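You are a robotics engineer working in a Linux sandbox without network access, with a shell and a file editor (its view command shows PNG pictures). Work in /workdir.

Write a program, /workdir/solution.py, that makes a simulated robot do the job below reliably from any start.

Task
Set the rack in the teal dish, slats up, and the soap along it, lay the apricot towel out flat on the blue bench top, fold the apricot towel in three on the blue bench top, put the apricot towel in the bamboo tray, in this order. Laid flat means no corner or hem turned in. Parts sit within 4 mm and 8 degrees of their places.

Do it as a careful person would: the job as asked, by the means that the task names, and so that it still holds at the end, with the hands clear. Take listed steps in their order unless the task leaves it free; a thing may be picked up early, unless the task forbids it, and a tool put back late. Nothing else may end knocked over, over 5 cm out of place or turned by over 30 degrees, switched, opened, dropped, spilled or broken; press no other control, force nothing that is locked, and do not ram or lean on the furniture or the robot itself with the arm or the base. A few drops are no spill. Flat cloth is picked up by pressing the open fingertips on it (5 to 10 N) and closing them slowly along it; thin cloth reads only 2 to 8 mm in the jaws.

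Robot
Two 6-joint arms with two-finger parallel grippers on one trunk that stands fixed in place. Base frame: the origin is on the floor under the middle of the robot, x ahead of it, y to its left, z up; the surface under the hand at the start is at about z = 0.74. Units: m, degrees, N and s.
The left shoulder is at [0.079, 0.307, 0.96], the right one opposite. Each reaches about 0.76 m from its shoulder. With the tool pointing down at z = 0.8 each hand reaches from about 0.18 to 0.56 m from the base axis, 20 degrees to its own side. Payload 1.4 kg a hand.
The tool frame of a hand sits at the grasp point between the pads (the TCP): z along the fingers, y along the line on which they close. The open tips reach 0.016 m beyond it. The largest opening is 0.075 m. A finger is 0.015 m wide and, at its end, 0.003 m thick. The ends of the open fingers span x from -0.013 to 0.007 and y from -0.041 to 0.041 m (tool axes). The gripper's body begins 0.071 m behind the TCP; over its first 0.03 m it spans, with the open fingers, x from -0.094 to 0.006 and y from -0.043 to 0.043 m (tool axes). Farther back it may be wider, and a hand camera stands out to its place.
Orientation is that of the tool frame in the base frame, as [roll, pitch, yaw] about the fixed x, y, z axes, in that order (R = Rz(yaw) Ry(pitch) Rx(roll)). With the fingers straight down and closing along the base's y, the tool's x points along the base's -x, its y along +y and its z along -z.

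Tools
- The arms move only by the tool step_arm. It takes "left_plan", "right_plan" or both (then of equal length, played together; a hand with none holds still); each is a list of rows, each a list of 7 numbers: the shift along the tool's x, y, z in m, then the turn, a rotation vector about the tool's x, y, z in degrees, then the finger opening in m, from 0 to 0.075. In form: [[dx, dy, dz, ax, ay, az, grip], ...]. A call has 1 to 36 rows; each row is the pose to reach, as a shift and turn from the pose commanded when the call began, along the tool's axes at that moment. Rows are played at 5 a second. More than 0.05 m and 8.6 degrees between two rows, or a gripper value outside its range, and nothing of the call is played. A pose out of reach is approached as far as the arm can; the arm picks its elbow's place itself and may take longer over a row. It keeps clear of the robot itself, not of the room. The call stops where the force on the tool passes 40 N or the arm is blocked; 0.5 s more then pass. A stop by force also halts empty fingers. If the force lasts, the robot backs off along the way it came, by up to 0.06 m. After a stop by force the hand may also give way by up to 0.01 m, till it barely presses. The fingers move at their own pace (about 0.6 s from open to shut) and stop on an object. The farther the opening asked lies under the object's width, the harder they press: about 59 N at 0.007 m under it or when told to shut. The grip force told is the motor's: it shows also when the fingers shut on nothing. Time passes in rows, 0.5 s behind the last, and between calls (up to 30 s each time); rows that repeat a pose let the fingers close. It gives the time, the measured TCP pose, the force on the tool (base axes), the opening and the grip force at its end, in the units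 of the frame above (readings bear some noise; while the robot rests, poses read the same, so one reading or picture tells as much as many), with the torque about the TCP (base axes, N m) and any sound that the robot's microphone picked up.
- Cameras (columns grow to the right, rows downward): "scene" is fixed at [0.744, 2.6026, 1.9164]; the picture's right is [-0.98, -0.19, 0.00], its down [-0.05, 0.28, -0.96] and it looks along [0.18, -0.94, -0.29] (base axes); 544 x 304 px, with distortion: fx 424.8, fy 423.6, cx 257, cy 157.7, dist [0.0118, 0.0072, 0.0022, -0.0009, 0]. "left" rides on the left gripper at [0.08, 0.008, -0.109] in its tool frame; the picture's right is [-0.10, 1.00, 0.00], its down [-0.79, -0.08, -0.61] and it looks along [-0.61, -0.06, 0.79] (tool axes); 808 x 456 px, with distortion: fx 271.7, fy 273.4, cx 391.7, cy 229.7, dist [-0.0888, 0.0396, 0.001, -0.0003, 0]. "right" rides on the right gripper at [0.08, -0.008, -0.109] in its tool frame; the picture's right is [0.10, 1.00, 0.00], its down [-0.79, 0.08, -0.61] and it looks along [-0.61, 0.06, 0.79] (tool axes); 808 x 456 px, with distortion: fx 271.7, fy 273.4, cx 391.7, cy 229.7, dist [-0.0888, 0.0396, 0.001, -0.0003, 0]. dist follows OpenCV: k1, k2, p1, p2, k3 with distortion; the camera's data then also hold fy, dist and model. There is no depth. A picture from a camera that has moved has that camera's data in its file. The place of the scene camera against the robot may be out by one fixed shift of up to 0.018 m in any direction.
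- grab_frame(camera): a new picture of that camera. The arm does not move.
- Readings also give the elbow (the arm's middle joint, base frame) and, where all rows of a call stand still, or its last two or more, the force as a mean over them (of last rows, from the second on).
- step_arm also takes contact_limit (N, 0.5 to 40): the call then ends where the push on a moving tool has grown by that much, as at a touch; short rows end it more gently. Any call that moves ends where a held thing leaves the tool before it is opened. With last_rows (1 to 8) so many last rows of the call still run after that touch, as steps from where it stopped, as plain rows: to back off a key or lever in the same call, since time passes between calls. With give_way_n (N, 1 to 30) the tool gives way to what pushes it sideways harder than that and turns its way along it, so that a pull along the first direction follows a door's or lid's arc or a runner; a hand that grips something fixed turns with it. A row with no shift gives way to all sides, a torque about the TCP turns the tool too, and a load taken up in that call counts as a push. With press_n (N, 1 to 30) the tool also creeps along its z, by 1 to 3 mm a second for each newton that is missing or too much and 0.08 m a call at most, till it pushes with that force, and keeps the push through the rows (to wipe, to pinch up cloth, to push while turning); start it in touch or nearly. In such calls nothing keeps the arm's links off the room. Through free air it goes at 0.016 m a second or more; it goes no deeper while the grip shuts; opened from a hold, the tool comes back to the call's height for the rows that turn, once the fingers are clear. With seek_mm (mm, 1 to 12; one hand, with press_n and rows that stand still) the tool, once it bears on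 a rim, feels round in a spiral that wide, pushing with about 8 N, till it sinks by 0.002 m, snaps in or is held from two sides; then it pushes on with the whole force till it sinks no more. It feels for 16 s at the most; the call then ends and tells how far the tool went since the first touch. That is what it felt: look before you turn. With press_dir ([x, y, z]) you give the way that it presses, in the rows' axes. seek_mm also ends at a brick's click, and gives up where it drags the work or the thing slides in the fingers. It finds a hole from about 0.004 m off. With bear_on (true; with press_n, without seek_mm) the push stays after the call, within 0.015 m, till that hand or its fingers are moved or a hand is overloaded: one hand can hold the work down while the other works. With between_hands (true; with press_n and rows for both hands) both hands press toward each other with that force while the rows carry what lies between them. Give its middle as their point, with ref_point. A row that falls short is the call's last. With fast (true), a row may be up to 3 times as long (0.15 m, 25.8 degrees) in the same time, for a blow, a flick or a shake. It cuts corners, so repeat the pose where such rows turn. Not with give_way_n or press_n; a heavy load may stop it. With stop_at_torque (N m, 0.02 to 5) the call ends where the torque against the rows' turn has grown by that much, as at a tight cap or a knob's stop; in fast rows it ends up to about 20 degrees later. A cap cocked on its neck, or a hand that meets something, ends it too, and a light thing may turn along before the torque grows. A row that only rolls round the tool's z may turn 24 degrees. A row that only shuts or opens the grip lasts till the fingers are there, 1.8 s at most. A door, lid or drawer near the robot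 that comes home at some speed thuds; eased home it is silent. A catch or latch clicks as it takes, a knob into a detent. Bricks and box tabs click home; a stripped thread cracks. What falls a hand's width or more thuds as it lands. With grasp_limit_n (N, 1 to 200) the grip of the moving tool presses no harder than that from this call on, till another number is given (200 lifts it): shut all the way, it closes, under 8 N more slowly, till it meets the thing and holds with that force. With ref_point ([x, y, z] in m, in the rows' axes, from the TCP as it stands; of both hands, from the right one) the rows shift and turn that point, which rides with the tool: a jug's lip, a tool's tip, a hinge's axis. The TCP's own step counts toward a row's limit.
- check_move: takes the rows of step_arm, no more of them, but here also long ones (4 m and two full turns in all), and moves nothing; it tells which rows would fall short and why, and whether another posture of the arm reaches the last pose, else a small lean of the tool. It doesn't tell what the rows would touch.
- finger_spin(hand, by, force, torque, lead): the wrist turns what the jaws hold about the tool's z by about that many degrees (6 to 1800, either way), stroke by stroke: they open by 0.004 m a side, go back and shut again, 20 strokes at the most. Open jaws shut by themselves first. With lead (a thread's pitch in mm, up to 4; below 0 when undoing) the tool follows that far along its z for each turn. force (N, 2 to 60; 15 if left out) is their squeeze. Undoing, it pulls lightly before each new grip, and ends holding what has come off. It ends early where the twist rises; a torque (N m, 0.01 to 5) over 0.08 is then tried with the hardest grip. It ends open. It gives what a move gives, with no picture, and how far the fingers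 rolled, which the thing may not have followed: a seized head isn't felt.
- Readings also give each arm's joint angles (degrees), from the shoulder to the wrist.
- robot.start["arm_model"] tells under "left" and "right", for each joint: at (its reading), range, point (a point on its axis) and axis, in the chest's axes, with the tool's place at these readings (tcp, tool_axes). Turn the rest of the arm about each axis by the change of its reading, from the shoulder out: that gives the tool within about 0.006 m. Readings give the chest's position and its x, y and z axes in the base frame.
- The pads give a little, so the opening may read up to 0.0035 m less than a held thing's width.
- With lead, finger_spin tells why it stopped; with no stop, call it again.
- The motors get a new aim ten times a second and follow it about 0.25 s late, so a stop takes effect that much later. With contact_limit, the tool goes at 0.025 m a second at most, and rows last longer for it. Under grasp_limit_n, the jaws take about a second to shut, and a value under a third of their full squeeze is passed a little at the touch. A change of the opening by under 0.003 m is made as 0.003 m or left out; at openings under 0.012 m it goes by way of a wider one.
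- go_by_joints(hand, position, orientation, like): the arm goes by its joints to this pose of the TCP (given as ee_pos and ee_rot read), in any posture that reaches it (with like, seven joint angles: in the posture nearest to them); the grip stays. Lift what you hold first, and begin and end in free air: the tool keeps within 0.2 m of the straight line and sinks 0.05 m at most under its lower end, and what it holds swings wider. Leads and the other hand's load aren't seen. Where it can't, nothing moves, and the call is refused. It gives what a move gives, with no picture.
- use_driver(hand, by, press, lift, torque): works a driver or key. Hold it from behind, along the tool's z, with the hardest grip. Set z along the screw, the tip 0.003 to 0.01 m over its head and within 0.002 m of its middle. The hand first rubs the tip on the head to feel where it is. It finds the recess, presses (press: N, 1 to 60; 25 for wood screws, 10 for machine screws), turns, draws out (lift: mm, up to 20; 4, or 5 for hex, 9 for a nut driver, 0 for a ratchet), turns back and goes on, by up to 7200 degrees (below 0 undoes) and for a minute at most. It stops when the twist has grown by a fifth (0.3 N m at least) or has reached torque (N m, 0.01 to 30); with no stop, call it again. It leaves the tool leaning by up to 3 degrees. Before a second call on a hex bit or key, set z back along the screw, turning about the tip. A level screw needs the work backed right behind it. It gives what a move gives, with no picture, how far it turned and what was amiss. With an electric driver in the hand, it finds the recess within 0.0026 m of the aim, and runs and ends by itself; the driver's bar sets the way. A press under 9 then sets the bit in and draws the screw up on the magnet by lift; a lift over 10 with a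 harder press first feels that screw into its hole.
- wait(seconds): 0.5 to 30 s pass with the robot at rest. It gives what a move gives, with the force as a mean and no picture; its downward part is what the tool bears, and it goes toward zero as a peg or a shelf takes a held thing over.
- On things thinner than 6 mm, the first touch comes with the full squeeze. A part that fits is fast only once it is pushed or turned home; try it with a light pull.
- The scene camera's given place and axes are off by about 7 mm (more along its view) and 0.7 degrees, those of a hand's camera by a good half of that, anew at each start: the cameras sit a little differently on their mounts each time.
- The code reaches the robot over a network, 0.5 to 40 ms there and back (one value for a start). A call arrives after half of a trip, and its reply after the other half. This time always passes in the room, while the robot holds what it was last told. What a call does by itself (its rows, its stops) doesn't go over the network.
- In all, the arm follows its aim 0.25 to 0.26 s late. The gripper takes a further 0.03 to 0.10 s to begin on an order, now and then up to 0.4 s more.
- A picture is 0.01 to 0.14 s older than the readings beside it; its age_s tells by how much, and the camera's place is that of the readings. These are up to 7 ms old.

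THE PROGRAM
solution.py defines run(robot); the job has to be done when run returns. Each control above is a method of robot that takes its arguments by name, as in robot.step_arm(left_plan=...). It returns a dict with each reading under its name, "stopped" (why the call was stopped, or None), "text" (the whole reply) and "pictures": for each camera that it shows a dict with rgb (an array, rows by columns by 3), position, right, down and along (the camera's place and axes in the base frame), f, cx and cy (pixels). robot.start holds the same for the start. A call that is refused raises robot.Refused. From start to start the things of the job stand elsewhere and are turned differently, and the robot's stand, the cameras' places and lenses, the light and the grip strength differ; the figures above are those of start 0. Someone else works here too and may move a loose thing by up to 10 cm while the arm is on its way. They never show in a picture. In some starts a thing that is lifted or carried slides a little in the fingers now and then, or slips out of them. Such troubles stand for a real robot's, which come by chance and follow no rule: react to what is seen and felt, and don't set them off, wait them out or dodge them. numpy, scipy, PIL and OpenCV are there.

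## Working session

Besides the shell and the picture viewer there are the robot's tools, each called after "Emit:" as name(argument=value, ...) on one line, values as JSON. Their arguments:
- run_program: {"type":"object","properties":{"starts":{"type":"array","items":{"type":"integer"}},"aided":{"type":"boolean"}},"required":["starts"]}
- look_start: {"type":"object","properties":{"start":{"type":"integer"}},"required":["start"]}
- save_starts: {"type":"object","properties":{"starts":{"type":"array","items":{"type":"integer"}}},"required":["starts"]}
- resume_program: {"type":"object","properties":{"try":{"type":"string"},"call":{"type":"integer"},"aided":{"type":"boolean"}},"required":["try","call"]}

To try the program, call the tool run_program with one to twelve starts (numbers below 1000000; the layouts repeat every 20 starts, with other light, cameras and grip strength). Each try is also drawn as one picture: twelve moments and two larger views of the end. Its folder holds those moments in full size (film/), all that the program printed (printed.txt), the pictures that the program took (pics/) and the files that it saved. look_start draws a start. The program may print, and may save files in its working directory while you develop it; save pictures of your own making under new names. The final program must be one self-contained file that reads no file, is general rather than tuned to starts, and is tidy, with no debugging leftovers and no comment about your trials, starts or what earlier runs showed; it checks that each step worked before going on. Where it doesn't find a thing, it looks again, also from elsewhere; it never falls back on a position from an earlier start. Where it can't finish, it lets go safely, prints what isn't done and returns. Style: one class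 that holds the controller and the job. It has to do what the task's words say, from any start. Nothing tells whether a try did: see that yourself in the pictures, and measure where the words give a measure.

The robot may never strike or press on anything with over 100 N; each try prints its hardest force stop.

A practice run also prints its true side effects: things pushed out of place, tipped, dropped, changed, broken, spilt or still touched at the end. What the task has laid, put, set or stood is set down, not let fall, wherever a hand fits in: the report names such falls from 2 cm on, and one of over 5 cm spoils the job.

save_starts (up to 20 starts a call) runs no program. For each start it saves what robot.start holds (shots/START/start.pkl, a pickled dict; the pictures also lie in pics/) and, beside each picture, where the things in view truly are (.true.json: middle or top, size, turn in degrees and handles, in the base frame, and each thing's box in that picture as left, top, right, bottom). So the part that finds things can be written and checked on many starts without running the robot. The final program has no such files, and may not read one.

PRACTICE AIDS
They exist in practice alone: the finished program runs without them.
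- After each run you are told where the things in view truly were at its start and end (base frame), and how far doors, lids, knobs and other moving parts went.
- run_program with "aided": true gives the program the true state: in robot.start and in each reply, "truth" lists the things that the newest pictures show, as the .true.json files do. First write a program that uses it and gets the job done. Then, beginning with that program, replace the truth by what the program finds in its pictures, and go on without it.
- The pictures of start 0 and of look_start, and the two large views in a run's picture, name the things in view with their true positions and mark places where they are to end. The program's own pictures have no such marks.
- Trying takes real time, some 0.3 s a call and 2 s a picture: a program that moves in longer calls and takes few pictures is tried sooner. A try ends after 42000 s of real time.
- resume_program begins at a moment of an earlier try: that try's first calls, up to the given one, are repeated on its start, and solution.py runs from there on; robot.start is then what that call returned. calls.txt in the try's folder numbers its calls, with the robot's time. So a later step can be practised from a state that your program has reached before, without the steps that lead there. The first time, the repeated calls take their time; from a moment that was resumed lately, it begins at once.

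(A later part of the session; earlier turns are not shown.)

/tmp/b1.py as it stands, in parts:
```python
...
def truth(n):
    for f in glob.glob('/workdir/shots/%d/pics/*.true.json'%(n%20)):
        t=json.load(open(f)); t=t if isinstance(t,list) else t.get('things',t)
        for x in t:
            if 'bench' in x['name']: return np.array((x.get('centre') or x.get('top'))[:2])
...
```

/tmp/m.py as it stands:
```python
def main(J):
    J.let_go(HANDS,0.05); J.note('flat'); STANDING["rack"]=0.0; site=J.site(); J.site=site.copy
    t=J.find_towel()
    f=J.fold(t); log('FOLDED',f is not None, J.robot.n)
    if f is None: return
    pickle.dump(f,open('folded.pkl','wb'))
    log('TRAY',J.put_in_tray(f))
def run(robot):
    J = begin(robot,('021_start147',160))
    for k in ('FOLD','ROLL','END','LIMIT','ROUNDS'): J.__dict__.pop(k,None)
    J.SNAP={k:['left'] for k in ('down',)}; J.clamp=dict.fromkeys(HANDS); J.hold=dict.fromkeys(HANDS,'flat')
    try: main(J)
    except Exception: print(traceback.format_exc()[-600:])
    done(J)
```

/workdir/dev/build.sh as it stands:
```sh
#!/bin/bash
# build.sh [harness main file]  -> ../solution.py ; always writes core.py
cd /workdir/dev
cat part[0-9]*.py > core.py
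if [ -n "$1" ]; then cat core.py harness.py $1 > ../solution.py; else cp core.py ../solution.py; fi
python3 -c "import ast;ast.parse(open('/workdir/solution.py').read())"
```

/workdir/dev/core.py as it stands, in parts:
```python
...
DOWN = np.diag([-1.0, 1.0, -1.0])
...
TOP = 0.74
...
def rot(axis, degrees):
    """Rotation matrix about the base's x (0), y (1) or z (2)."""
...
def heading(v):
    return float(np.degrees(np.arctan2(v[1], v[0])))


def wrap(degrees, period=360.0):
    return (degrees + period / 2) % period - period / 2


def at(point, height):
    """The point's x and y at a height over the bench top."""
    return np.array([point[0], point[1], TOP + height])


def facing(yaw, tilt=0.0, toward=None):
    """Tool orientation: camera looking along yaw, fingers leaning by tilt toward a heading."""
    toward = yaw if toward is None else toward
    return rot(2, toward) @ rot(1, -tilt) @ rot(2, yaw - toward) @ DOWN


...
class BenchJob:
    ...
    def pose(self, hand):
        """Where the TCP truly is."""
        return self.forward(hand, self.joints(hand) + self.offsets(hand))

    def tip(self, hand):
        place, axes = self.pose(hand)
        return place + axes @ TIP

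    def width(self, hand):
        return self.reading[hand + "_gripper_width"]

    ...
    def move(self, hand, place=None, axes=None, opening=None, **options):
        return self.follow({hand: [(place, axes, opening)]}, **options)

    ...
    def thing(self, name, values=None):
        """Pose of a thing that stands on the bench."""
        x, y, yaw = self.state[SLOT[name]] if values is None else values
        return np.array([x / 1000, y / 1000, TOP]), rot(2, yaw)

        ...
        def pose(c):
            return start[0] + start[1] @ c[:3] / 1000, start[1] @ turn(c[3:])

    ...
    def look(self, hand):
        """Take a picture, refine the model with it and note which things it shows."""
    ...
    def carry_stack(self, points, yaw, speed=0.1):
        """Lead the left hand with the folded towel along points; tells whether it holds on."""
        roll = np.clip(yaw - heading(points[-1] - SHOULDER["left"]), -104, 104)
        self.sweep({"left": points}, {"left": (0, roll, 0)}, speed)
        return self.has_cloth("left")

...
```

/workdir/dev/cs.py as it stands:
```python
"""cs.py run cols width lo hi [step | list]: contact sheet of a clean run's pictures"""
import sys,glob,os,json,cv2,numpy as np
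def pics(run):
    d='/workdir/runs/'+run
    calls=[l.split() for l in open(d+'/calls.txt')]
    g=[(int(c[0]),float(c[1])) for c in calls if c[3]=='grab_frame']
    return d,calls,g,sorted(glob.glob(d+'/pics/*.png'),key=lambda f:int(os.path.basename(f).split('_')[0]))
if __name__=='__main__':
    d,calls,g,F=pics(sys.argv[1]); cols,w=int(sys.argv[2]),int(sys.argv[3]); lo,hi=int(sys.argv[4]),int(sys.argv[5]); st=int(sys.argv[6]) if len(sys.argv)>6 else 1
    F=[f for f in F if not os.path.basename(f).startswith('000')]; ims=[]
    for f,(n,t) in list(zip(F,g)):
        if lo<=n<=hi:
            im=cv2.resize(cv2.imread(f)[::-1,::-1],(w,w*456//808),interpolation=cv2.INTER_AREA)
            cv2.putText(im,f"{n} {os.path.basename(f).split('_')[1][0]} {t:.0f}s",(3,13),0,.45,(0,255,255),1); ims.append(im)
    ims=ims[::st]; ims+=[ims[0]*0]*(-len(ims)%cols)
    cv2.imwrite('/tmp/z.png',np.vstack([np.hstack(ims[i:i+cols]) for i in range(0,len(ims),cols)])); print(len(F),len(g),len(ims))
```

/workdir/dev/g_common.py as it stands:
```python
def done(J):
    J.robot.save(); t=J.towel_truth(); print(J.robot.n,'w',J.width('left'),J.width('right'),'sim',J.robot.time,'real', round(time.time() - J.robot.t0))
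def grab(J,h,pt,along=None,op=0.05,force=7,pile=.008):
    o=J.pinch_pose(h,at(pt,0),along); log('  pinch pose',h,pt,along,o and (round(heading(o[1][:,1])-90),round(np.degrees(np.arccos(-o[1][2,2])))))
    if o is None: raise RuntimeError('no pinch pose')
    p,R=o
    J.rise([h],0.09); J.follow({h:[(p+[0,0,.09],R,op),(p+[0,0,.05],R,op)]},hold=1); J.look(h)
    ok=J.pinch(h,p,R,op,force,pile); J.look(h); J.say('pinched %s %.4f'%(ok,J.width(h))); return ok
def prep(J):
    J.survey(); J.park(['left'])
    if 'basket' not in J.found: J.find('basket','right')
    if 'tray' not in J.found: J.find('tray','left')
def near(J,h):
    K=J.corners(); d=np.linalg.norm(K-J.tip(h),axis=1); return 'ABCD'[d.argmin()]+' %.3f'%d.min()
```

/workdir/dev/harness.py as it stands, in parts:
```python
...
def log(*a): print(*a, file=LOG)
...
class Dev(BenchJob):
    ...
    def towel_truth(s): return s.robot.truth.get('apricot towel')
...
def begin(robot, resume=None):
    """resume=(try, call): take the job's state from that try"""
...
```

```bash
cd /workdir/dev; cat part0_head.py part4_cloth.py
```

```text
"""Soap dish and guest towel job for a robot with two soft arms and hand cameras.

The arms' readings are some degrees and millimetres off, so every picture is also used to
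refine a model of each arm and its camera against the bench's edges and the things on it.
All poses in the job are true poses in the base frame; the model turns them into readings.
"""
from types import SimpleNamespace

import cv2
import numpy as np
from scipy.linalg import block_diag
from scipy.spatial.transform import Rotation

HANDS = ("left", "right")
SIDE = {"left": 1, "right": -1}
OTHER = {"left": "right", "right": "left"}

STEPS = ("the rack in the dish", "the soap on the rack", "the towel laid flat", "the towel folded", "the towel in the tray")
PATIENCE = 2600.0  # seconds after which the towel is not laid out anew

# The robot (m, degrees).
SHOULDER = {hand: np.array([0.06, 0.3 * SIDE[hand], 0.96]) for hand in HANDS}
UPPER_ARM, FOREARM, WRIST_DROP, SHOULDER_OUT = 0.264, (0.245, 0.06), 0.074, 0.02
WRIST_TO_TCP = np.array([-0.044, 0.0, -0.1663])
JOINT_LOW = np.array([-148.0, -88.0, 2.0, -88.0, 2.0, -118.0])
JOINT_HIGH = np.array([173.0, 118.0, 175.0, 88.0, 178.0, 118.0])
FRICTION = np.array([0.26, 0.72, 0.35, 0.2, 0.42, 0.31])  # how far each joint trails its aim
FULL_STRETCH, LEAST_BEND = 0.512, 27.0
DOWN = np.diag([-1.0, 1.0, -1.0])
TIP = np.array([-0.002, 0.0, 0.016])  # middle of the fingertips in the tool frame
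FINGER = np.array([[0.007, 0.0, 0.016], [-0.013, 0.0, 0.016], [-0.06, 0.0, -0.06], [0.007, 0.03, -0.06]])
GRIPPER_BODY = np.array([[x, y, -0.064] for x in (-0.094, 0.006) for y in (-0.06, 0.06)])
CAMERA_BODY, CAMERA_CLEAR = np.array([0.087, 0.0, -0.118]), 0.033  # its middle, and how high that stays over things
OPEN = 0.075

# The things: length, width, height (m).
TOP = 0.74
SIZE = {"bench": (0.69, 1.186, 0.036), "dish": (0.104, 0.064, 0.016), "rack": (0.09, 0.05, 0.022),
        "soap": (0.07, 0.044, 0.024), "tray": (0.329, 0.209, 0.02), "basket": (0.2, 0.2, 0.035)}
TOWEL = (0.45, 0.26)
CELL = 0.002  # the grain of charts of the bench
STANDING = {"dish": 0.052, "tray": 0.02, "basket": 0.036}  # heights of what the towel has to keep off
HANG = {hand: np.array([0.52, 0.03 * SIDE[hand]]) for hand in HANDS}  # where each hand lets the towel hang
HANG_HEIGHT = 0.635
SIDEWAYS = {hand: -98.0 * SIDE[hand] for hand in HANDS}  # the roll at which cloth leaves the jaws toward the other hand
GRASP_HEIGHT, CARRY_HEIGHT = 0.0143, 0.042  # fingertips over a part's underside; a carried part over the bench
SEAT = {"rack": 0.004, "soap": 0.026}  # height of each part's underside when it is in its place
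RIM_CLEAR = 0.0203  # how high the fingertips stay, so as not to get wedged in the dish
SEATED = {"rack": 0.0018, "soap": 0.0022}  # how far off a part may be seen, so as to be well within its limit

# What is estimated: for each arm six joint offsets (degrees), the camera's shift (mm) and turn
# (degrees) on its mount, its lens scale (%) and centre (px); for each thing x, y (mm) and turn.
SLOT = {"left": slice(0, 15), "right": slice(15, 30), "bench": slice(30, 33), "dish": slice(33, 36),
        "tray": slice(36, 39), "rack": slice(39, 42), "soap": slice(42, 45), "basket": slice(45, 48)}
SLOTS = 48
ARM_SPREAD = [0.9, 0.9, 0.9, 2.4, 1.5, 1.3, 2.8, 2.8, 2.8, 0.3, 0.3, 0.3, 1.2, 2.0, 2.0]
GRID = np.s_[4::8, 4::8]  # the pixels by which a whole picture is judged
EDGE_NOISE = {"bench": 8.0, "tray": 8.0, "basket": 12.0, "dish": 3.5, "rack": 3.5, "soap": 3.5}  # px
JOINT_PLAY = np.array([0.2, 0.2, 0.2, 0.45, 0.5, 0.45])


def rot(axis, degrees):
    """Rotation matrix about the base's x (0), y (1) or z (2)."""
    c, s = np.cos(np.radians(degrees)), np.sin(np.radians(degrees))
    i, j = (axis + 1) % 3, (axis + 2) % 3
    m = np.eye(3)
    m[i, i], m[i, j], m[j, i], m[j, j] = c, -s, s, c
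    return m


def turn(vector):
    """Rotation matrix of a rotation vector in degrees."""
    return cv2.Rodrigues(np.radians(np.asarray(vector, float)))[0]


def turn_of(matrix):
    """Rotation vector in degrees of a rotation matrix."""
    return Rotation.from_matrix(matrix).as_rotvec(degrees=True)


def unit(v):
    return np.asarray(v, float) / (np.linalg.norm(v) + 1e-12)


def heading(v):
    return float(np.degrees(np.arctan2(v[1], v[0])))


def wrap(degrees, period=360.0):
    return (degrees + period / 2) % period - period / 2


def at(point, height):
    """The point's x and y at a height over the bench top."""
    return np.array([point[0], point[1], TOP + height])


def facing(yaw, tilt=0.0, toward=None):
    """Tool orientation: camera looking along yaw, fingers leaning by tilt toward a heading."""
    toward = yaw if toward is None else toward
    return rot(2, toward) @ rot(1, -tilt) @ rot(2, yaw - toward) @ DOWN


def rounded(length, width, radius, z):
    """Points round a rectangle with rounded corners."""
    a = np.radians(np.arange(4)[:, None] * 90 + np.arange(0, 91, 30))
    x = np.array([[1], [-1], [-1], [1]]) * (length / 2 - radius) + radius * np.cos(a)
    y = np.array([[1], [1], [-1], [-1]]) * (width / 2 - radius) + radius * np.sin(a)
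    return np.c_[x.ravel(), y.ravel(), np.full(x.size, z)]


def block(length, width, low, high):
    return np.array([[i * length / 2, j * width / 2, z] for i in (-1, 1) for j in (-1, 1) for z in (low, high)])


# Points that span each thing's outline, from the middle of its underside (the bench: of its top).
SHAPE = {
    "bench": block(*SIZE["bench"][:2], -SIZE["bench"][2], 0.0),
    "dish": np.vstack([rounded(0.1041, 0.0641, 0.01, 0.014), rounded(0.1019, 0.0606, 0.0085, 0.0034)]),
    "rack": np.vstack([block(0.0892, 0.0496, 0.017, 0.022), block(0.077, 0.042, 0.0, 0.017)]),
    "soap": np.vstack([rounded(0.0696 - 2 * k, 0.0438 - 2 * k, 0.0074 - k, z) for k, dz in
                       ((0.0, 0.007), (0.001, 0.0035), (0.0035, 0.001), (0.0065, 0.0)) for z in (dz, 0.024 - dz)]),
    "basket": np.vstack([rounded(0.2, 0.2, 0.016, z) for z in (0.0, 0.035)]),
    "tray": np.vstack([rounded(0.329, 0.209, 0.012, 0.02), rounded(0.321, 0.201, 0.012, 0.0)]),
}


class BenchJob:
    """The controller, the vision and the job."""

    def __init__(self, robot):
        self.robot = robot
        self.reading = dict(robot.start)
        self.grip = {hand: OPEN for hand in HANDS}
        self.mount = {}
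        for hand in HANDS:
            picture = robot.start["pictures"][hand]
            place, axes = self.read_pose(hand)
            self.mount[hand] = (axes.T @ (picture["position"] - place), axes.T @ self.picture_axes(picture))
        self.state = np.zeros(SLOTS)
        self.covariance = np.diag(np.r_[ARM_SPREAD, ARM_SPREAD, [30.0, 30.0, 0.1], [300.0, 300.0, 90.0] * 5] ** 2)
        self.play = {hand: np.zeros(6) for hand in HANDS}
        self.lead = {hand: np.zeros(6) for hand in HANDS}
        self.bench_colour = {}
        self.found, self.tips_known = set(), set()
        self.on_bench = {"dish", "tray", "basket", "rack", "soap"}
        self.rack_offset = np.zeros(3)
        self.missed_with = None  # the hand that last failed to take a part up
        self.hold = dict.fromkeys(HANDS)  # the towel "anywhere", or a corner that was taken "hanging" or lying "flat"
        self.clamp = dict.fromkeys(HANDS)  # the tool's axes in those of a corner that was taken flat
        self.steps_done = 0


    # ------------------------------------------------------------------ handling cloth

    def obstacle_height(self, point, margin):
        """Height of what stands on the bench within a margin of a point; of the basket and the tray, their rims."""
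        gaps = {name: self.distance(name, point) for name in STANDING}
        return max(STANDING[name] * (gap < margin and (name == "dish" or gap > -margin - 0.005)) for name, gap in gaps.items())

    def can_be(self, hand, place, axes):
        """Whether the arm reaches a TCP pose with its camera clear of the bench and what stands on it."""
        camera = place + axes @ CAMERA_BODY
        return self.slack(hand, place, axes) > 3 and camera[2] - TOP - self.obstacle_height(camera, 0.035) > CAMERA_CLEAR

    def pinch_pose(self, hand, tip, along=None):
        """The easiest TCP pose with both fingertips level at a point, closing along a heading if it can."""
        radial, best = heading(tip - SHOULDER[hand]), (np.inf, None)
        for swing in sorted(np.arange(-90, 91, 7.5), key=abs):
            cost = 0.2 * abs(swing) + (0.0 if along is None else abs(wrap(radial + swing + 90 - along, 180)))
            for tilt in np.arange(0, min(43, best[0] - cost), 3):
                axes = facing(radial + swing, tilt)
                place = tip - axes @ TIP
                if all(self.slack(hand, place + [0, 0, up], axes) > 3 for up in (0.0, 0.04)):
                    if self.can_be(hand, place, axes):
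                        best = cost + tilt, (place, axes)
                    break
        return best[1]

    def air_pose(self, hand, tip, least=0.0, roll=0.0, lean=0.0):
        """TCP pose with the fingertips at a point, tilted outward by least or by as much as the reach needs."""
        best, tilt = None, least
        while tilt < 104:
            axes = rot(2, heading(tip - SHOULDER[hand])) @ rot(1, -tilt) @ rot(0, lean) @ rot(2, roll) @ DOWN
            room = self.slack(hand, tip - axes @ TIP, axes, joints=5)
            if best is None or room > best[0]:
                best = room, tip - axes @ TIP, axes
            if room > 10:
                break
            tilt += np.clip((10 - room) / 4, 0.4, 6.0)
        return best[1:]

    @staticmethod
    def attitude(hand, place, axes):
        """The tilt, roll and lean of a TCP pose, as air_pose takes them."""
        local = rot(2, -heading(place + axes @ TIP - SHOULDER[hand])) @ axes @ DOWN
        pitch, lean, roll = Rotation.from_matrix(local).as_euler("YXZ", degrees=True)
        return np.array([-pitch, roll, lean])

    def sweep(self, paths, attitudes, speed=0.15):
        """Lead one or both hands' fingertips along equally many points each, starting and ending gently."""
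        lines = {hand: np.array([self.tip(hand), *path]) for hand, path in paths.items()}
        legs = np.max([np.linalg.norm(np.diff(line, axis=0), axis=1) for line in lines.values()], 0)
        marks = np.r_[0, np.cumsum(legs + 1e-6)]
        changes = {hand: (self.attitude(hand, *self.pose(hand)), np.array(attitudes[hand], float)) for hand in paths}
        count = int(max(marks[-1] / speed * 5, *(np.abs(b - a).max() / 7 for a, b in changes.values()))) + 5
        pace = np.minimum(1.0, np.minimum(np.arange(count) + 0.5, np.arange(count)[::-1] + 0.5) / 5)
        along = np.cumsum(pace) / pace.sum() * marks[-1]
        rows = {}
        for hand, line in lines.items():
            tips = np.stack([np.interp(along, marks, line[:, k]) for k in range(3)], 1)
            start, end = changes[hand]
            rows[hand] = [(*self.air_pose(hand, tip, *(start + (end - start) * part)), self.grip[hand])
                          for tip, part in zip(tips, np.minimum(1.0, along / min(marks[-1], 0.4)))]
        return self.play_rows(rows, yielding=all(self.hold.values()))

    def press(self, hand, openings, force, slide):
        """Press the fingertips down while they go through these openings and slide by a shift along the bench."""
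        axes = self.pose(hand)[1]
        plan = [[float(v) for v in (*(axes.T @ slide * (i + 1) / len(openings)), 0, 0, 0, opening)] for i, opening in enumerate(openings)]
        if self.step(**{hand + "_plan": plan}, press_n=force, press_dir=[float(v) for v in -axes[2]], grasp_limit_n=200):
            self.set_grip([hand], openings[-1])
        self.grip[hand], self.lead[hand] = float(openings[-1]), np.zeros(6)

    def pinch(self, hand, place, axes, opening=0.05, force=7, pile=0.006, slide=0.0):
        """Pinch up cloth that lies up to pile high under a TCP pose, from just above; tells whether it is in the jaws."""
        self.move(hand, place + [0, 0, pile + 0.004], axes, opening, pace=0.015)
        back = axes[:, 2] * [-1, -1, 0]  # a leaning hand gives the other way as it presses
        for attempt in range(3):
            before = self.tip(hand)[2]
            self.press(hand, [opening] * 8, force, back * (0.0 if attempt else 0.01))
            if self.tip(hand)[2] < max(TOP + min(pile, 0.016) + 0.004, before - 0.003 if attempt else 0.0):
                break
        if self.tip(hand)[2] > TOP + pile + 0.006:
            return False
        self.press(hand, [*np.arange(opening - 0.006, 0.0115, -0.006), 0.0], force, 0.02 * back + slide)
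        self.move(hand, self.pose(hand)[0] + [0, 0, 0.035], pace=0.015)
        return self.has_cloth(hand)

    def has_cloth(self, hand):
        return 0.0009 < self.width(hand) < 0.026 and self.grip[hand] == 0.0

    def let_go(self, hands, opening=OPEN):
        """Open hands and draw them up and back out of the cloth; sideways too, where it hung over a hand."""
        self.set_grip(hands, opening, 3)
        paths, attitudes = {}, {}
        for hand in hands:
            place, axes = self.pose(hand)
            aside = np.zeros(3) if self.hold[hand] in ("flat", None) else axes[:, 0] * [0, 0.06, 0]
            clear = self.tip(hand) + aside - 0.025 * axes[:, 2] + [0, 0, 0.025]
            paths[hand], attitudes[hand] = [clear, clear + [-0.03, 0.015 * SIDE[hand], 0.05]], self.attitude(hand, place, axes)
            self.hold[hand] = None
        self.sweep(paths, attitudes, 0.13)

    def take_from_basket(self):
        """Pinch the towel up out of its basket, off its middle so that one corner will hang lowest."""
        hand = "right"
        if "basket" not in self.found:
            self.find("basket", hand)
        self.park([OTHER[hand]])
        for attempt in range(8):
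            place, axes = self.thing("basket")
            ways = sorted((axes @ [i, j, 0] for i in (-1, 1) for j in (-1, 1)),
                          key=lambda way: way[0] - 2 * way[1])
            way = ways[attempt // 2]
            pose = self.pinch_pose(hand, place + 0.035 * way, heading(way) + 90)
            if pose is None:
                continue
            self.rise([hand], 0.1)
            self.follow({hand: [(pose[0] + [0, 0, up], pose[1], 0.052) for up in (0.11, 0.07)]}, hold=1)
            self.look(hand)
            if np.linalg.norm(self.thing("basket")[0] - place) > 0.012:
                continue
            if self.pinch(hand, *pose, 0.052, pile=0.024):
                self.hold[hand] = "anywhere"
                self.on_bench.discard("basket")
                self.sweep({hand: [at(self.tip(hand), 0.08), at(place, 0.2), at(place, 0.47), at(HANG[hand], HANG_HEIGHT)]},
                           {hand: (0, SIDEWAYS[hand], 0)}, 0.16)
                return
            self.set_grip([hand], OPEN)

    def lowest_end(self, view, hung, near):
        """How the lowest end of a towel that hangs from a point shows, taken to lie as far off as the point near.

        Gives the ray to its tip, and the width and middle of its lowest few centimetres.
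        """
        mask = cv2.morphologyEx(view.mask["towel"].astype(np.uint8), cv2.MORPH_OPEN, np.ones((2, 2), np.uint8))
        contours = [c[:, 0] for c in cv2.findContours(mask, cv2.RETR_EXTERNAL, cv2.CHAIN_APPROX_NONE)[0]
                    if cv2.contourArea(c) > 150]
        if not contours:
            return None
        ways = (self.rays(view, np.vstack(contours)) * view.scale + view.shift) @ view.axes.T
        ahead = unit((near - view.place) * [1, 1, 0])
        points = view.place + ways * ((near - view.place) @ ahead / np.maximum(ways @ ahead, 1e-3))[:, None]
        points = points[(np.linalg.norm((points - hung)[:, :2], axis=1) < 0.16) & (np.abs(hung[2] - points[:, 2] - 0.36) < 0.2)]
        if len(points) < 30:
            return None
        tip = points[points[:, 2] < points[:, 2].min() + 0.002].mean(0)
        sideways = np.cross([0, 0, 1], ahead)
        across = (points - tip)[points[:, 2] < tip[2] + 0.04] @ sideways
        across = across[np.abs(across) < 0.07]
        return SimpleNamespace(ray=(view.place, tip), width=np.ptp(across), yaw=heading(tip - view.place),
                               aside=sideways * np.clip((across.min() + across.max()) / 2, -0.02, 0.02))

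    @staticmethod
    def crossing(rays):
        """The point nearest to some rays, each through two points, and how far it is from each."""
        across = [np.eye(3) - np.outer(unit(b - a), unit(b - a)) for a, b in rays]
        point = np.linalg.solve(sum(across), sum(m @ a for m, (a, _) in zip(across, rays)))
        return point, np.array([np.linalg.norm(m @ (point - a)) for m, (a, _) in zip(across, rays)])

    def sight_corner(self, hand):
        """Look at the hanging towel's lowest corner from all sides that the hand reaches: (corner, sightings)."""
        holder = OTHER[hand]
        hung = self.tip(holder)
        radial, corner, sights = heading(hung - SHOULDER[hand]), at(hung, 0.17), []
        self.rise([hand], 0.15)
        for swing in (35, 13, -10, -32, -55):
            yaw = radial + swing * SIDE[hand]
            back, tilt = (0.14, 62) if sights else (0.17, 52)
            middle = at((corner + hung) / 2, np.clip(corner[2] - TOP, 0.09, 0.3) + 0.06)
            if self.move(hand, middle - back * rot(2, yaw)[:, 0], facing(yaw, tilt), OPEN, hold=1):
                break
            sight = self.lowest_end(self.look(hand), hung, corner)
            while not sights and self.has_cloth(holder):
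                drop = min(0.1 if sight is None else sight.ray[1][2] - TOP - 0.18, hung[2] - TOP - 0.42)
                if drop < 0.07:
                    break
                self.sweep({holder: [hung - [0, 0, drop]]}, {holder: self.attitude(holder, *self.pose(holder))}, 0.1)
                hung = self.tip(holder)
                sight = self.lowest_end(self.look(hand), hung, corner)
            if not self.has_cloth(holder):
                return None, []
            if sight:
                sights.append(sight)
                corner = self.crossing([s.ray for s in sights[-3:]])[0] if len(sights) > 1 else sight.ray[1]
                if np.linalg.norm((corner - hung)[:2]) > 0.15:
                    corner = sight.ray[1]
        if len(sights) < 3:
            return None, []
        while True:
            corner, misses = self.crossing([s.ray for s in sights])
            if misses.max() < 0.01 or len(sights) == 3:
                return corner, sorted(sights, key=lambda sight: sight.width)
            del sights[misses.argmax()]

    def take_lowest(self, hand):
        """Take the lowest corner of the towel that hangs from the other hand, as nearly edge on as can be."""
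        corner, sights = self.sight_corner(hand)
        for attempt, sight in enumerate(sights[:3]):
            yaw, hung = sight.yaw, self.tip(OTHER[hand])
            ahead = rot(2, yaw)[:, 0]
            axes = next((a for a in (facing(yaw, tilt) for tilt in (85, 78, 72, 66, 58))
                         if all(self.can_be(hand, corner + [0, 0, 0.015] - back * ahead, a) for back in (0.0, 0.045, 0.09))), None)
            if axes is None or corner[2] < TOP + 0.075:
                continue
            now = self.pose(hand)[0]
            ring = [corner + [0, 0, 0.06] - 0.14 * rot(2, a)[:, 0] for a in np.linspace(heading(corner - now), yaw, 4)[1:]]
            self.follow({hand: [(p, facing(heading(corner - p), 66), OPEN) for p in ring]
                        + [(corner + [0, 0, 0.015] - 0.09 * ahead, axes, OPEN)]}, hold=2)
            fresh = self.lowest_end(self.look(hand), hung, corner)
            if fresh is None or np.linalg.norm(fresh.ray[1] - corner) > 0.08 or fresh.ray[1][2] < TOP + 0.07:
                continue
            goal = fresh.ray[1] + fresh.aside + [0, 0, 0.015] + 0.004 * ahead
            self.note("fresh", fresh.ray[1], round(yaw), round(fresh.width, 3))
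            self.follow({hand: [(goal - 0.06 * ahead, axes, None), (goal, axes, None)]}, pace=0.02, hold=1)
            self.set_grip([hand], 0.0, 4, grasp_limit_n=200)
            if self.has_cloth(hand) and self.width(hand) < (0.008 if attempt else 0.0055):
                self.hold[hand] = "hanging"
                return True
            self.set_grip([hand], OPEN, 2)
            self.move(hand, goal - 0.1 * ahead, axes, pace=0.025)
        return False
```

```bash
cd /workdir/dev; cat part1_motion.py | sed -n 1,330p
```

```text
    # ------------------------------------------------------------------ kinematics

    @staticmethod
    def forward(hand, q):
        """TCP pose at six joint angles."""
        axes = rot(2, -SIDE[hand] * q[0])
        place = SHOULDER[hand] + axes[:, 0] * SHOULDER_OUT
        for angle, link in ((q[1], (0, 0, UPPER_ARM)), (q[2] - 90, (FOREARM[0], 0, FOREARM[1])),
                            (q[3] - 90, (0, 0, -WRIST_DROP))):
            axes = axes @ rot(1, angle)
            place = place + axes @ link
        axes = axes @ rot(0, SIDE[hand] * (q[4] - 90)) @ rot(2, SIDE[hand] * q[5])
        return place + axes @ WRIST_TO_TCP, axes @ DOWN

    @staticmethod
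    def inverse(hand, place, axes):
        """Joint angles for a TCP pose, and how far the arm is stretched for it."""
        wrist = place - axes @ DOWN @ WRIST_TO_TCP - SHOULDER[hand]
        swing = heading(wrist)
        local = rot(2, -swing) @ axes @ DOWN
        pitch = np.arctan2(local[0, 2], local[2, 2])
        out = np.hypot(*wrist[:2]) - SHOULDER_OUT + WRIST_DROP * np.sin(pitch)
        up = wrist[2] + WRIST_DROP * np.cos(pitch)
        stretch, forearm = np.hypot(out, up), np.hypot(*FOREARM)
        bend = np.arccos(np.clip((stretch ** 2 - UPPER_ARM ** 2 - forearm ** 2) / (2 * UPPER_ARM * forearm), -1, 1))
        q2 = np.arctan2(out, up) - np.arctan2(forearm * np.sin(bend), UPPER_ARM + forearm * np.cos(bend))
        q3 = bend + np.arctan2(FOREARM[1], FOREARM[0])
        q5 = np.pi / 2 - SIDE[hand] * np.arcsin(np.clip(local[1, 2], -1, 1))
        q6 = SIDE[hand] * np.arctan2(local[1, 0], local[1, 1])
        return np.r_[-SIDE[hand] * swing, np.degrees([q2, q3, pitch - q2 - q3 + np.pi, q5, q6])], stretch

    def slack(self, hand, place, axes, joints=6):
        """How much room the arm has left at a pose, in degrees or mm; below 0 it is out of reach."""
        q, stretch = self.inverse(hand, place, axes)
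        q = q - self.offsets(hand)
        return min(*np.minimum(q - JOINT_LOW, JOINT_HIGH - q)[:joints], (FULL_STRETCH - stretch) * 1000)

    def offsets(self, hand):
        return self.state[SLOT[hand]][:6] + self.play[hand]

    def read_pose(self, hand):
        axes = Rotation.from_euler("xyz", self.reading[hand + "_ee_rot"], degrees=True).as_matrix()
        return np.array(self.reading[hand + "_ee_pos"], float), axes

    def joints(self, hand):
        return self.inverse(hand, *self.read_pose(hand))[0]

    def pose(self, hand):
        """Where the TCP truly is."""
        return self.forward(hand, self.joints(hand) + self.offsets(hand))

    def tip(self, hand):
        place, axes = self.pose(hand)
        return place + axes @ TIP

    def width(self, hand):
        return self.reading[hand + "_gripper_width"]

    # ------------------------------------------------------------------ motion

    def step(self, **arguments):
        reply = self.robot.step_arm(**arguments)
        self.reading.update(reply)
        return reply["stopped"]

    def between(self, hand, start, end, count):
        """Poses from start to end: in a straight line where the arm can follow that, else by its joints."""
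        parts = np.arange(1, count + 1) / count
        line = [start[0] + (end[0] - start[0]) * t for t in parts]
        change = turn_of(end[1] @ start[1].T)
        q0, q1 = self.inverse(hand, *start)[0], self.inverse(hand, *end)[0]
        by_joints = [self.forward(hand, q0 + (q1 - q0) * t) for t in parts]
        least = min(0.0, self.slack(hand, *start), self.slack(hand, *end)) - 1.0
        for way in ([(p, turn(change * t) @ start[1]) for p, t in zip(line, parts)],
                    [(p, pose[1]) for p, pose in zip(line, by_joints)]):
            if all(self.slack(hand, *pose) >= least for pose in way):
                return way
        return by_joints

    def follow(self, ways, pace=0.04, hold=0, **options):
        """Move hands together through equally many (place, axes, opening) each; None keeps a value."""
        last = {hand: self.pose(hand) for hand in ways}
        rows = {hand: [] for hand in ways}
        for goals in zip(*ways.values()):
            ends = {hand: (last[hand][0] if g[0] is None else np.asarray(g[0], float),
                           last[hand][1] if g[1] is None else g[1]) for hand, g in zip(ways, goals)}
            count = 1
            while True:
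                legs = {hand: [last[hand]] + self.between(hand, last[hand], ends[hand], count) for hand in ways}
                excess = max(self.stride(a, b, pace, 7.5) for leg in legs.values() for a, b in zip(leg, leg[1:]))
                if excess <= 1.0 or count > 100:
                    break
                count = max(count + 1, int(np.ceil(count * excess)))
            for hand, goal in zip(ways, goals):
                opening = self.grip[hand] if goal[2] is None else goal[2]
                rows[hand] += [(*pose, opening) for pose in legs[hand][1:]]
                self.grip[hand] = opening
            last = ends
        return self.play_rows({hand: rows[hand] + rows[hand][-1:] * hold for hand in ways}, **options)

    @staticmethod
    def stride(a, b, length, angle):
        """The step between two poses, as a share of the greatest one allowed."""
        return max(np.linalg.norm(b[0] - a[0]) / length, np.linalg.norm(turn_of(b[1] @ a[1].T)) / angle)

    def play_rows(self, rows, yielding=False, **options):
        """Send rows of true poses, with each joint's aim ahead of the joint by what its friction holds back.

        What else an arm falls short by is made up for in the next call; yielding arms don't pull against each other for it.
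        """
        aims, limits = {}, np.array([0.0495, 8.5]) * (3 if options.get("fast") else 1)
        for hand in rows:
            self.free_elbow(hand)
            before, lead = self.joints(hand), self.lead[hand]
            aims[hand] = [(before + lead, rows[hand][0][2])]
            for (place, axes, opening), lift in zip(rows[hand], self.lifts_over_soap(rows[hand])):
                q = self.bent(self.inverse(hand, place + [0, 0, lift], axes)[0] - self.offsets(hand), LEAST_BEND)
                lead = np.clip(lead + 12 * (q - before), -FRICTION, FRICTION)
                aims[hand].append((q + lead, opening))
                before = q
        i = 1
        while i < len(next(iter(aims.values()))):
            if all(self.stride(self.forward(hand, aim[i - 1][0]), self.forward(hand, aim[i][0]), *limits) <= 1
                   for hand, aim in aims.items()):
                i += 1
            else:
                for aim in aims.values():
                    aim.insert(i, ((aim[i - 1][0] + aim[i][0]) / 2, aim[i][1]))
        for first in range(0, i - 1, 36):
            plans = {}
            for hand, aim in aims.items():
                p0, r0 = self.forward(hand, aim[first][0])
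                poses = [(*self.forward(hand, q), opening) for q, opening in aim[first + 1:first + 37]]
                plans[hand + "_plan"] = [[float(v) for v in (*(r0.T @ (p - p0)), *turn_of(r0.T @ r), opening)]
                                         for p, r, opening in poses]
            stopped = self.step(**plans, **options)
            if any(np.linalg.norm(self.forward(hand, aim[:first + 37][-1][0])[0] - self.read_pose(hand)[0]) > 0.04
                   for hand, aim in aims.items()):
                stopped = stopped or "fell short"
            for hand, aim in aims.items():
                self.lead[hand] = np.zeros(6) if stopped else self.lead_left(hand, aim[:first + 37][-1][0], yielding)
            if stopped:
                return stopped
        return None

    def lifts_over_soap(self, rows):
        """By how much each row is raised, so that the hand's camera passes over the soap once that is in its place."""
        cameras = np.array([place + axes @ CAMERA_BODY for place, axes, _ in rows])
        over = (self.distance("dish", cameras) < 0.03) & (self.steps_done > 1)
        lacks, count = over * (TOP + STANDING["dish"] + CAMERA_CLEAR - cameras[:, 2]), np.arange(len(rows))
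        lifts = np.max(lacks - 0.012 * np.abs(count - count[:, None]), 1)
        return np.maximum(0.0, np.r_[lifts[:-1], lacks[-1]])

    @staticmethod
    def bent(q, least):
        """Joint angles with the elbow bent by that much at least, and the hand turned as before."""
        return q + max(0.0, least - q[2]) * np.array([0, -0.5, 1, -0.5, 0, 0])

    def free_elbow(self, hand):
        """Bend an elbow again that has gone through the straight arm; rows can't do that."""
        if self.reading[hand + "_joint angles"][3] < 16:
            q = self.bent(self.joints(hand), LEAST_BEND + 10)
            place, axes = self.forward(hand, q)
            self.reading.update(self.robot.go_by_joints(
                hand=hand, position=place.tolist(), like=np.insert(q, 2, 0.0).tolist(),
                orientation=Rotation.from_matrix(axes).as_euler("xyz", degrees=True).tolist()))
            self.lead[hand] = np.zeros(6)

    def lead_left(self, hand, aim, yielding):
        """How far an aim is taken to lie ahead of the joints: by their friction, and by the pull of cloth between the hands."""
        place, axes = self.read_pose(hand)
        outward = unit(place - self.read_pose(OTHER[hand])[0])
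        held_back = max(0.0, (self.forward(hand, aim)[0] - place) @ outward) if yielding else 0.0
        free = self.inverse(hand, place + held_back * outward, axes)[0]
        return free - self.joints(hand) + np.clip(aim - free, -FRICTION, FRICTION)

    def move(self, hand, place=None, axes=None, opening=None, **options):
        return self.follow({hand: [(place, axes, opening)]}, **options)

    def settle(self, hand, place, axes, within=0.001, tries=4):
        """Work a hand up to a pose against the joints' friction; its height may be off by twice as much."""
        for attempt in range(tries + 1):
            now = self.pose(hand)
            if np.linalg.norm((now[0] - place) * [1, 1, 0.5]) < within and self.stride(now, (now[0], axes), 1, 1.2) < 1:
                return True
            if attempt < tries:
                self.move(hand, place, axes, pace=0.012)
        return False

    def set_grip(self, hands, opening, rows=2, **options):
        for hand in hands:
            self.grip[hand], self.lead[hand] = opening, np.clip(self.lead[hand], -FRICTION, FRICTION)
        return self.step(**{hand + "_plan": [[0.0] * 6 + [float(opening)]] * rows for hand in hands}, **options)

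    def rise(self, hands, height):
        """Lift hands straight up until their tips are at least that high over the bench."""
        ways = {}
        for hand in hands:
            lack = TOP + height - self.tip(hand)[2]
            if lack > 0.005:
                ways[hand] = [(self.pose(hand)[0] + [0, 0, lack], None, None)]
        if ways:
            self.follow(ways)

    @staticmethod
    def rest_pose(hand):
        return np.array([0.27, 0.4 * SIDE[hand], 0.98]), facing(0.0)
```

```bash
cd /workdir/dev; cat sh.py; cat tl.py | head -50; sed -n 265,292p ../runs/044_start504/calls.txt | cut -c1-200; grep -n "^26[0-9] \|^27[0-9] " ../runs/044_start504/log.txt | cut -c1-220
```

```text
import sys,glob,pickle,os
from PIL import Image,ImageDraw
# sh.py cols width run:idx,idx ...   (idx: python index into the run's pictures, or pNN)
cols=int(sys.argv[1]); w=int(sys.argv[2]); fs=[]
for a in sys.argv[3:]:
    r,ix=a.split(':')
    for d in sorted(glob.glob(f'/workdir/runs/{r}'),key=lambda d:int(d.split('start')[-1])):
        P=sorted(glob.glob(d+'/p*.pkl'))
        for i in ix.split(','):
            if '~' in i: lo,hi=i.split('~'); fs+=[p for p in P if int(lo)<=int(os.path.basename(p)[1:4])<=int(hi or 999)]
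            elif i[0]=='p': fs+=glob.glob(f'{d}/p{int(i[1:]):03d}_*.pkl')
            else: fs.append(P[int(i)])
h=w*456//808
im=Image.new('RGB',(w*cols,h*((len(fs)+cols-1)//cols)))
for i,f in enumerate(fs):
    a=Image.fromarray(pickle.load(open(f,'rb'))['pic']['rgb']).resize((w,h),Image.LANCZOS).rotate(180)
    ImageDraw.Draw(a).text((3,3),f.split('start')[-1][:-4],fill=(255,255,0)); im.paste(a,(w*(i%cols),h*(i//cols)))
im.save('/tmp/z.png')
"""tl.py glob: timeline of inspections of clean runs, with top views -> /tmp/tl_RUN_n.png"""
from relook import *
from cs import pics
import os
from multiprocessing import Pool
def top(J,views,mid,h,half=(.19,.28),res=.002):
    X,Y=np.meshgrid(mid[0]+np.arange(half[0],-half[0],-res),mid[1]+np.arange(half[1],-half[1],-res),indexing='ij')
    P=np.c_[X.ravel(),Y.ravel(),np.full(X.size,TOP+h)]; out=np.zeros((X.size,3)); best=np.zeros(X.size)
    for v in views:
        px=J.project(v,P).reshape(*X.shape,2); c=J.sample(v.relative,px).reshape(-1,3)*[140,165,185]
        ok=((px>2)&(px<[805,453])).all(2).ravel()&(J.sample(v.mask['gripper'].astype(np.float32),px).ravel()<.5)
        w=ok*np.linalg.norm(P-v.place,axis=1)**-3; out[w>best]=c[w>best]; best=np.maximum(best,w)
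    return out.reshape(*X.shape,3).clip(0,255).astype(np.uint8)
def go(run):
    d,calls,g,F=pics(run); T=dict(g); H={a[0]:os.path.basename(f)[:-4].split('_')[1][0] for a,f in zip(g,F[3:])}; out=[]; ims=[]
    for n in sorted(T):
        if n<15: continue
        if [H.get(n+k) for k in (0,1,3,4)]==list('lrlr'):
            L=[load(run,n+k) for k in (0,1,3,4)]; J=L[-1][0]; V=[l[1] for l in L]; w=J.measure(J.chart(V)); 
            if w is None: out.append(f'{n} {T[n]:.0f}s none'); continue
            fl=J.lies_flat(w,.94); f=J.measure(J.chart(V,.012)) if w.area<.06 else None
            s=f'{n} {T[n]:.0f}s '+('span %.3f depth %.3f fill %.2f folded %s'%(f.span,f.depth,f.area/f.span/f.depth,J.is_folded(f)) if f else 'share %.3f span %.3f depth %.3f diag %.3f curl %.3f flat %s'%(w.area/np.prod(TOWEL),w.span,w.depth,w.diagonal,J.curl(w),fl))
            out.append(s); im=top(J,V,w.middle,.012 if f else .003); tag=('F+' if J.is_folded(f) else 'F-') if f else '%.3f%s'%(w.area/np.prod(TOWEL),'+' if fl else '-')
        elif [H.get(n+k) for k in (0,2,4)]==list('lll') and n+6 not in T:
            L=[load(run,n+k) for k in (0,2,4)]; J=L[-1][0]; V=[l[1] for l in L]
            if V[0].tool[0][1]<.25 or V[0].tool[0][2]<.9: continue
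            f=J.measure(J.chart(V,.018))
            if f is None: out.append(f'{n} tray none'); continue
            o=max(J.distance('tray',c) for c in f.corners.values())
            out.append(f'{n} {T[n]:.0f}s TRAY span %.3f depth %.3f fill %.2f folded %s out %.3f'%(f.span,f.depth,f.area/f.span/f.depth,J.is_folded(f),o)); im=top(J,V,J.thing('tray')[0],.018); tag='T+' if J.is_folded(f) and o<.008 else 'T-'
        else: continue
        im=np.ascontiguousarray(im[...,::-1]); cv2.putText(im,f'{run[-3:]} {n} {T[n]:.0f}s {tag}',(3,13),0,.45,(0,0,0),3); cv2.putText(im,f'{run[-3:]} {n} {T[n]:.0f}s {tag}',(3,13),0,.45,(0,255,255),1); ims.append(im[:190,:280])
    return run,out,ims
if __name__=='__main__':
    A=[]
    for run,out,ims in Pool(2).imap(go,[os.path.basename(d) for d in sorted(glob.glob('/workdir/runs/'+sys.argv[1]))]):
        print(run); print('\n'.join('   '+o for o in out)); A+=ims
    for k in range(0,len(A),49):
        ims=A[k:k+49]; ims+=[ims[0]*0]*(-len(ims)%7); cv2.imwrite(f'/tmp/z{k//49}.png',np.vstack([np.hstack(ims[i:i+7]) for i in range(0,len(ims),7)]))
265 484.2 s step_arm
266 486.3 s step_arm
267 488.9 s step_arm
268 490.0 s step_arm
269 493.0 s step_arm
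270 493.0 s grab_frame
271 496.8 s step_arm
272 502.5 s step_arm
273 509.3 s step_arm
274 509.3 s grab_frame
275 515.4 s step_arm
276 522.0 s step_arm
277 522.1 s grab_frame
278 528.0 s step_arm
279 534.4 s step_arm
280 534.4 s grab_frame
281 535.9 s step_arm
282 538.3 s step_arm
283 541.2 s step_arm
284 541.3 s grab_frame
285 542.5 s step_arm
286 542.6 s grab_frame
287 544.0 s step_arm
288 544.0 s grab_frame
289 547.9 s step_arm
290 547.9 s grab_frame
291 548.8 s step_arm
292 550.7 s step_arm
335:260 look right ['dish']
338:261 479.1 play_rows<views_of<put_in_tray 18 L[0.25  0.353 0.221] w0.0750 F[1.9, 1.1, 0.6] 
339:262 look left ['tray']
340:263 482.6 play_rows<hover<take_stack 14 L[0.555 0.1   0.073] w0.0750 F[1.5, -0.1, 1.2] 
341:264 look left []
342:265 484.2 play_rows<move<pinch 4 L[0.577 0.091 0.032] w0.0701 F[-6.1, 1.9, 0.0] 
343:266 486.3 press<pinch<take_stack<put_in_tray 8 L[0.579 0.091 0.011] w0.0699 F[0.6, -0.7, 4.5] 
344:267 488.9 press<pinch<take_stack<put_in_tray 10 L[0.588 0.071 0.01 ] w0.0101 F[-5.9, 2.7, 7.7] 
345:268 490.0 play_rows<move<pinch 3 L[0.576 0.074 0.017] w0.0099 F[-2.0, 1.1, -0.3] 
346:269 493.0 play_rows<sweep<carry_stack<take_stack 12 L[ 0.549 -0.006  0.122] w0.0099 F[4.4, -3.2, -0.3] 
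347:270 look left []
349:271 496.8 play_rows<sweep<carry_stack<put_in_tray 15 L[ 0.539 -0.028  0.321] w0.0098 F[-1.3, 1.7, -2.3] 
350:272 502.5 play_rows<sweep<carry_stack<lay_in_tray 26 L[0.553 0.4   0.321] w0.0091 F[-4.8, -2.8, -4.1] 
351:273 509.3 play_rows<sweep<carry_stack<lay_in_tray 31 L[0.302 0.405 0.022] w0.0090 F[-0.5, -0.4, 2.2] 
352:274 look left ['tray']
354:275 515.4 play_rows<sweep<carry_stack<lay_in_tray 26 L[0.548 0.444 0.3  ] w0.0086 F[-4.6, -1.4, -3.9] 
355:276 522.0 play_rows<sweep<carry_stack<lay_in_tray 30 L[0.31  0.407 0.02 ] w0.0085 F[-2.6, -0.7, 4.4] 
356:277 look left ['tray']
358:278 528.0 play_rows<sweep<carry_stack<lay_in_tray 26 L[0.549 0.429 0.295] w0.0083 F[-1.5, -0.6, -1.9] 
359:279 534.4 play_rows<sweep<carry_stack<lay_in_tray 29 L[0.32  0.413 0.022] w0.0082 F[-1.8, -1.1, 1.6] 
```

```bash
cd /workdir/dev; cat > lay_common.py <<'E'
def tray_axes(J):
    p,R=J.thing('tray'); return p,rot(2,wrap(heading(R[:,0]),180))
def tell(J,tag,cam='left'):
    J.look(cam)
    p,R=tray_axes(J); T=J.towel_truth(); sh=np.r_[p[:2]-J.robot.truth['bamboo tray']['centre'][:2],0]
    K=(np.array(T['own_corners'])+sh-p)@R; B=(np.array(T['corners'])+sh-p)@R
    d=lambda a,b:int(np.linalg.norm((K[a]-K[b]))*1e3)
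    log('  ##',tag,J.robot.n,'tip',((J.tip('left')-p)@R*1e3).round().astype(int).tolist(),'K',(K*1e3).round().astype(int).tolist(),'hems',d(0,1),d(2,3),'box x',(np.r_[B[:,0].min(),B[:,0].max()]*1e3).round().astype(int).tolist(),'y',(np.r_[B[:,1].min(),B[:,1].max()]*1e3).round().astype(int).tolist(),'top',int((T['top_z']-TOP)*1e3),T['lies_open'],'w',J.width('left'))
def path(J,steps):
    p,R=tray_axes(J); return [at(p+R@[a,s,0.],u) for a,s,u in steps]
def lay(J,tag,steps,turned,speed=.08,stepwise=False):
    P=path(J,steps)
    J.carry_stack(P[:1],turned)
    if stepwise:
        tell(J,tag+' hang')
        for q in P[1:]:
            J.carry_stack([q],turned,speed); tell(J,tag+' step')
    else:
        J.carry_stack(P[1:],turned,speed); tell(J,tag+' DOWN')
def lift(J,turned):
    J.carry_stack(path(J,[(-.085,.007,.07),(-.015,.011,.125),(.075,.018,.18),(.115,.018,.235),(.14,.018,.32)]),turned)
OLD=[(.14,.018,.32),(.14,.018,.28),(.115,.018,.235),(.075,.018,.18),(-.015,.012,.125),(-.085,.007,.07),(-.115,.007,.04),(-.115,.007,.022)]
E
cat > lay_main.py <<'E'
def run(robot):
    J=begin(robot,resume=('044_start504',270))
    J.reading.update(robot.start)
    try:
        ahead=rot(2,-14)[:,0]; across=rot(2,-14)[:,1]
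        yaw=wrap(heading(J.pose('left')[1][:,1])-90); log('yaw',yaw)
        J.carry_stack([at(J.tip('left')-.02*across,.33)],yaw)
        p,R=tray_axes(J); turned=yaw+heading(R[:,0])+90-heading(ahead); log('tray',p,heading(R[:,0]),turned)
        tell(J,'up')
        J.carry_stack(path(J,[(.14,.018,.32)]),turned)
        J.move('right',np.array([.5,.05,.93]),facing(75,80),hold=1); tell(J,'side','right')
        V=[(.24,.01,.32),(.24,.01,.25),(.2,.01,.23),(.14,.01,.22),(.075,.01,.18),(-.015,.01,.125),(-.085,.007,.07),(-.115,.007,.04),(-.115,.007,.022)]
        P=path(J,V)
        for q in P:
            J.carry_stack([q],turned,.08); tell(J,'drag','right')
        tell(J,'DOWN')
        lift(J,turned)
        P=path(J,OLD)
        for q in P:
            J.carry_stack([q],turned,.08); tell(J,'old','right')
        tell(J,'DOWN')
    except Exception: print(traceback.format_exc()[-900:])
E
cat g_common.py lay_common.py lay_main.py > m.py; ./build.sh m.py
```

```text
(no output)
```

Emit:
resume_program(try="044_start504", call=270, aided=true)

```text
start 504: the program ran to its end; ended at 553 s after 42 calls; force stops 0; side effects: apricot towel is still touched; picture: runs/047_start504/film.png
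truly, at the start (base frame, m): teal soap dish middle [0.328, -0.144, 0.748], turned 9.0 degrees; slatted soap rack middle [0.308, -0.255, 0.751], turned -71.0 degrees; lavender guest soap middle [0.298, -0.041, 0.752], turned 63.0 degrees; apricot towel middle [0.363, -0.432, 0.76], its own corners [[0.274, -0.334, 0.769], [0.267, -0.515, 0.747], [0.443, -0.531, 0.782], [0.457, -0.342, 0.747]], 31% lying open; blue bench top top [0.578, 0.02, 0.74], turned -90.0 degrees; guest tray top [0.419, 0.403, 0.745], turned -95.0 degrees; towel basket middle [0.365, -0.432, 0.757], turned -92.0 degrees
truly, at the end (base frame, m): teal soap dish middle [0.328, -0.144, 0.748], turned 9.0 degrees; slatted soap rack middle [0.329, -0.144, 0.755], turned 10.0 degrees; lavender guest soap middle [0.33, -0.145, 0.778], turned 9.0 degrees; apricot towel middle [0.393, 0.398, 0.758], its own corners [[0.495, 0.291, 0.766], [0.273, 0.377, 0.802], [0.292, 0.485, 0.748], [0.546, 0.41, 0.748]], 33% lying open; blue bench top top [0.578, 0.02, 0.74], turned -90.0 degrees; guest tray top [0.419, 0.403, 0.745], turned -95.0 degrees; bamboo tray middle [0.419, 0.403, 0.75], turned -95.0 degrees
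```

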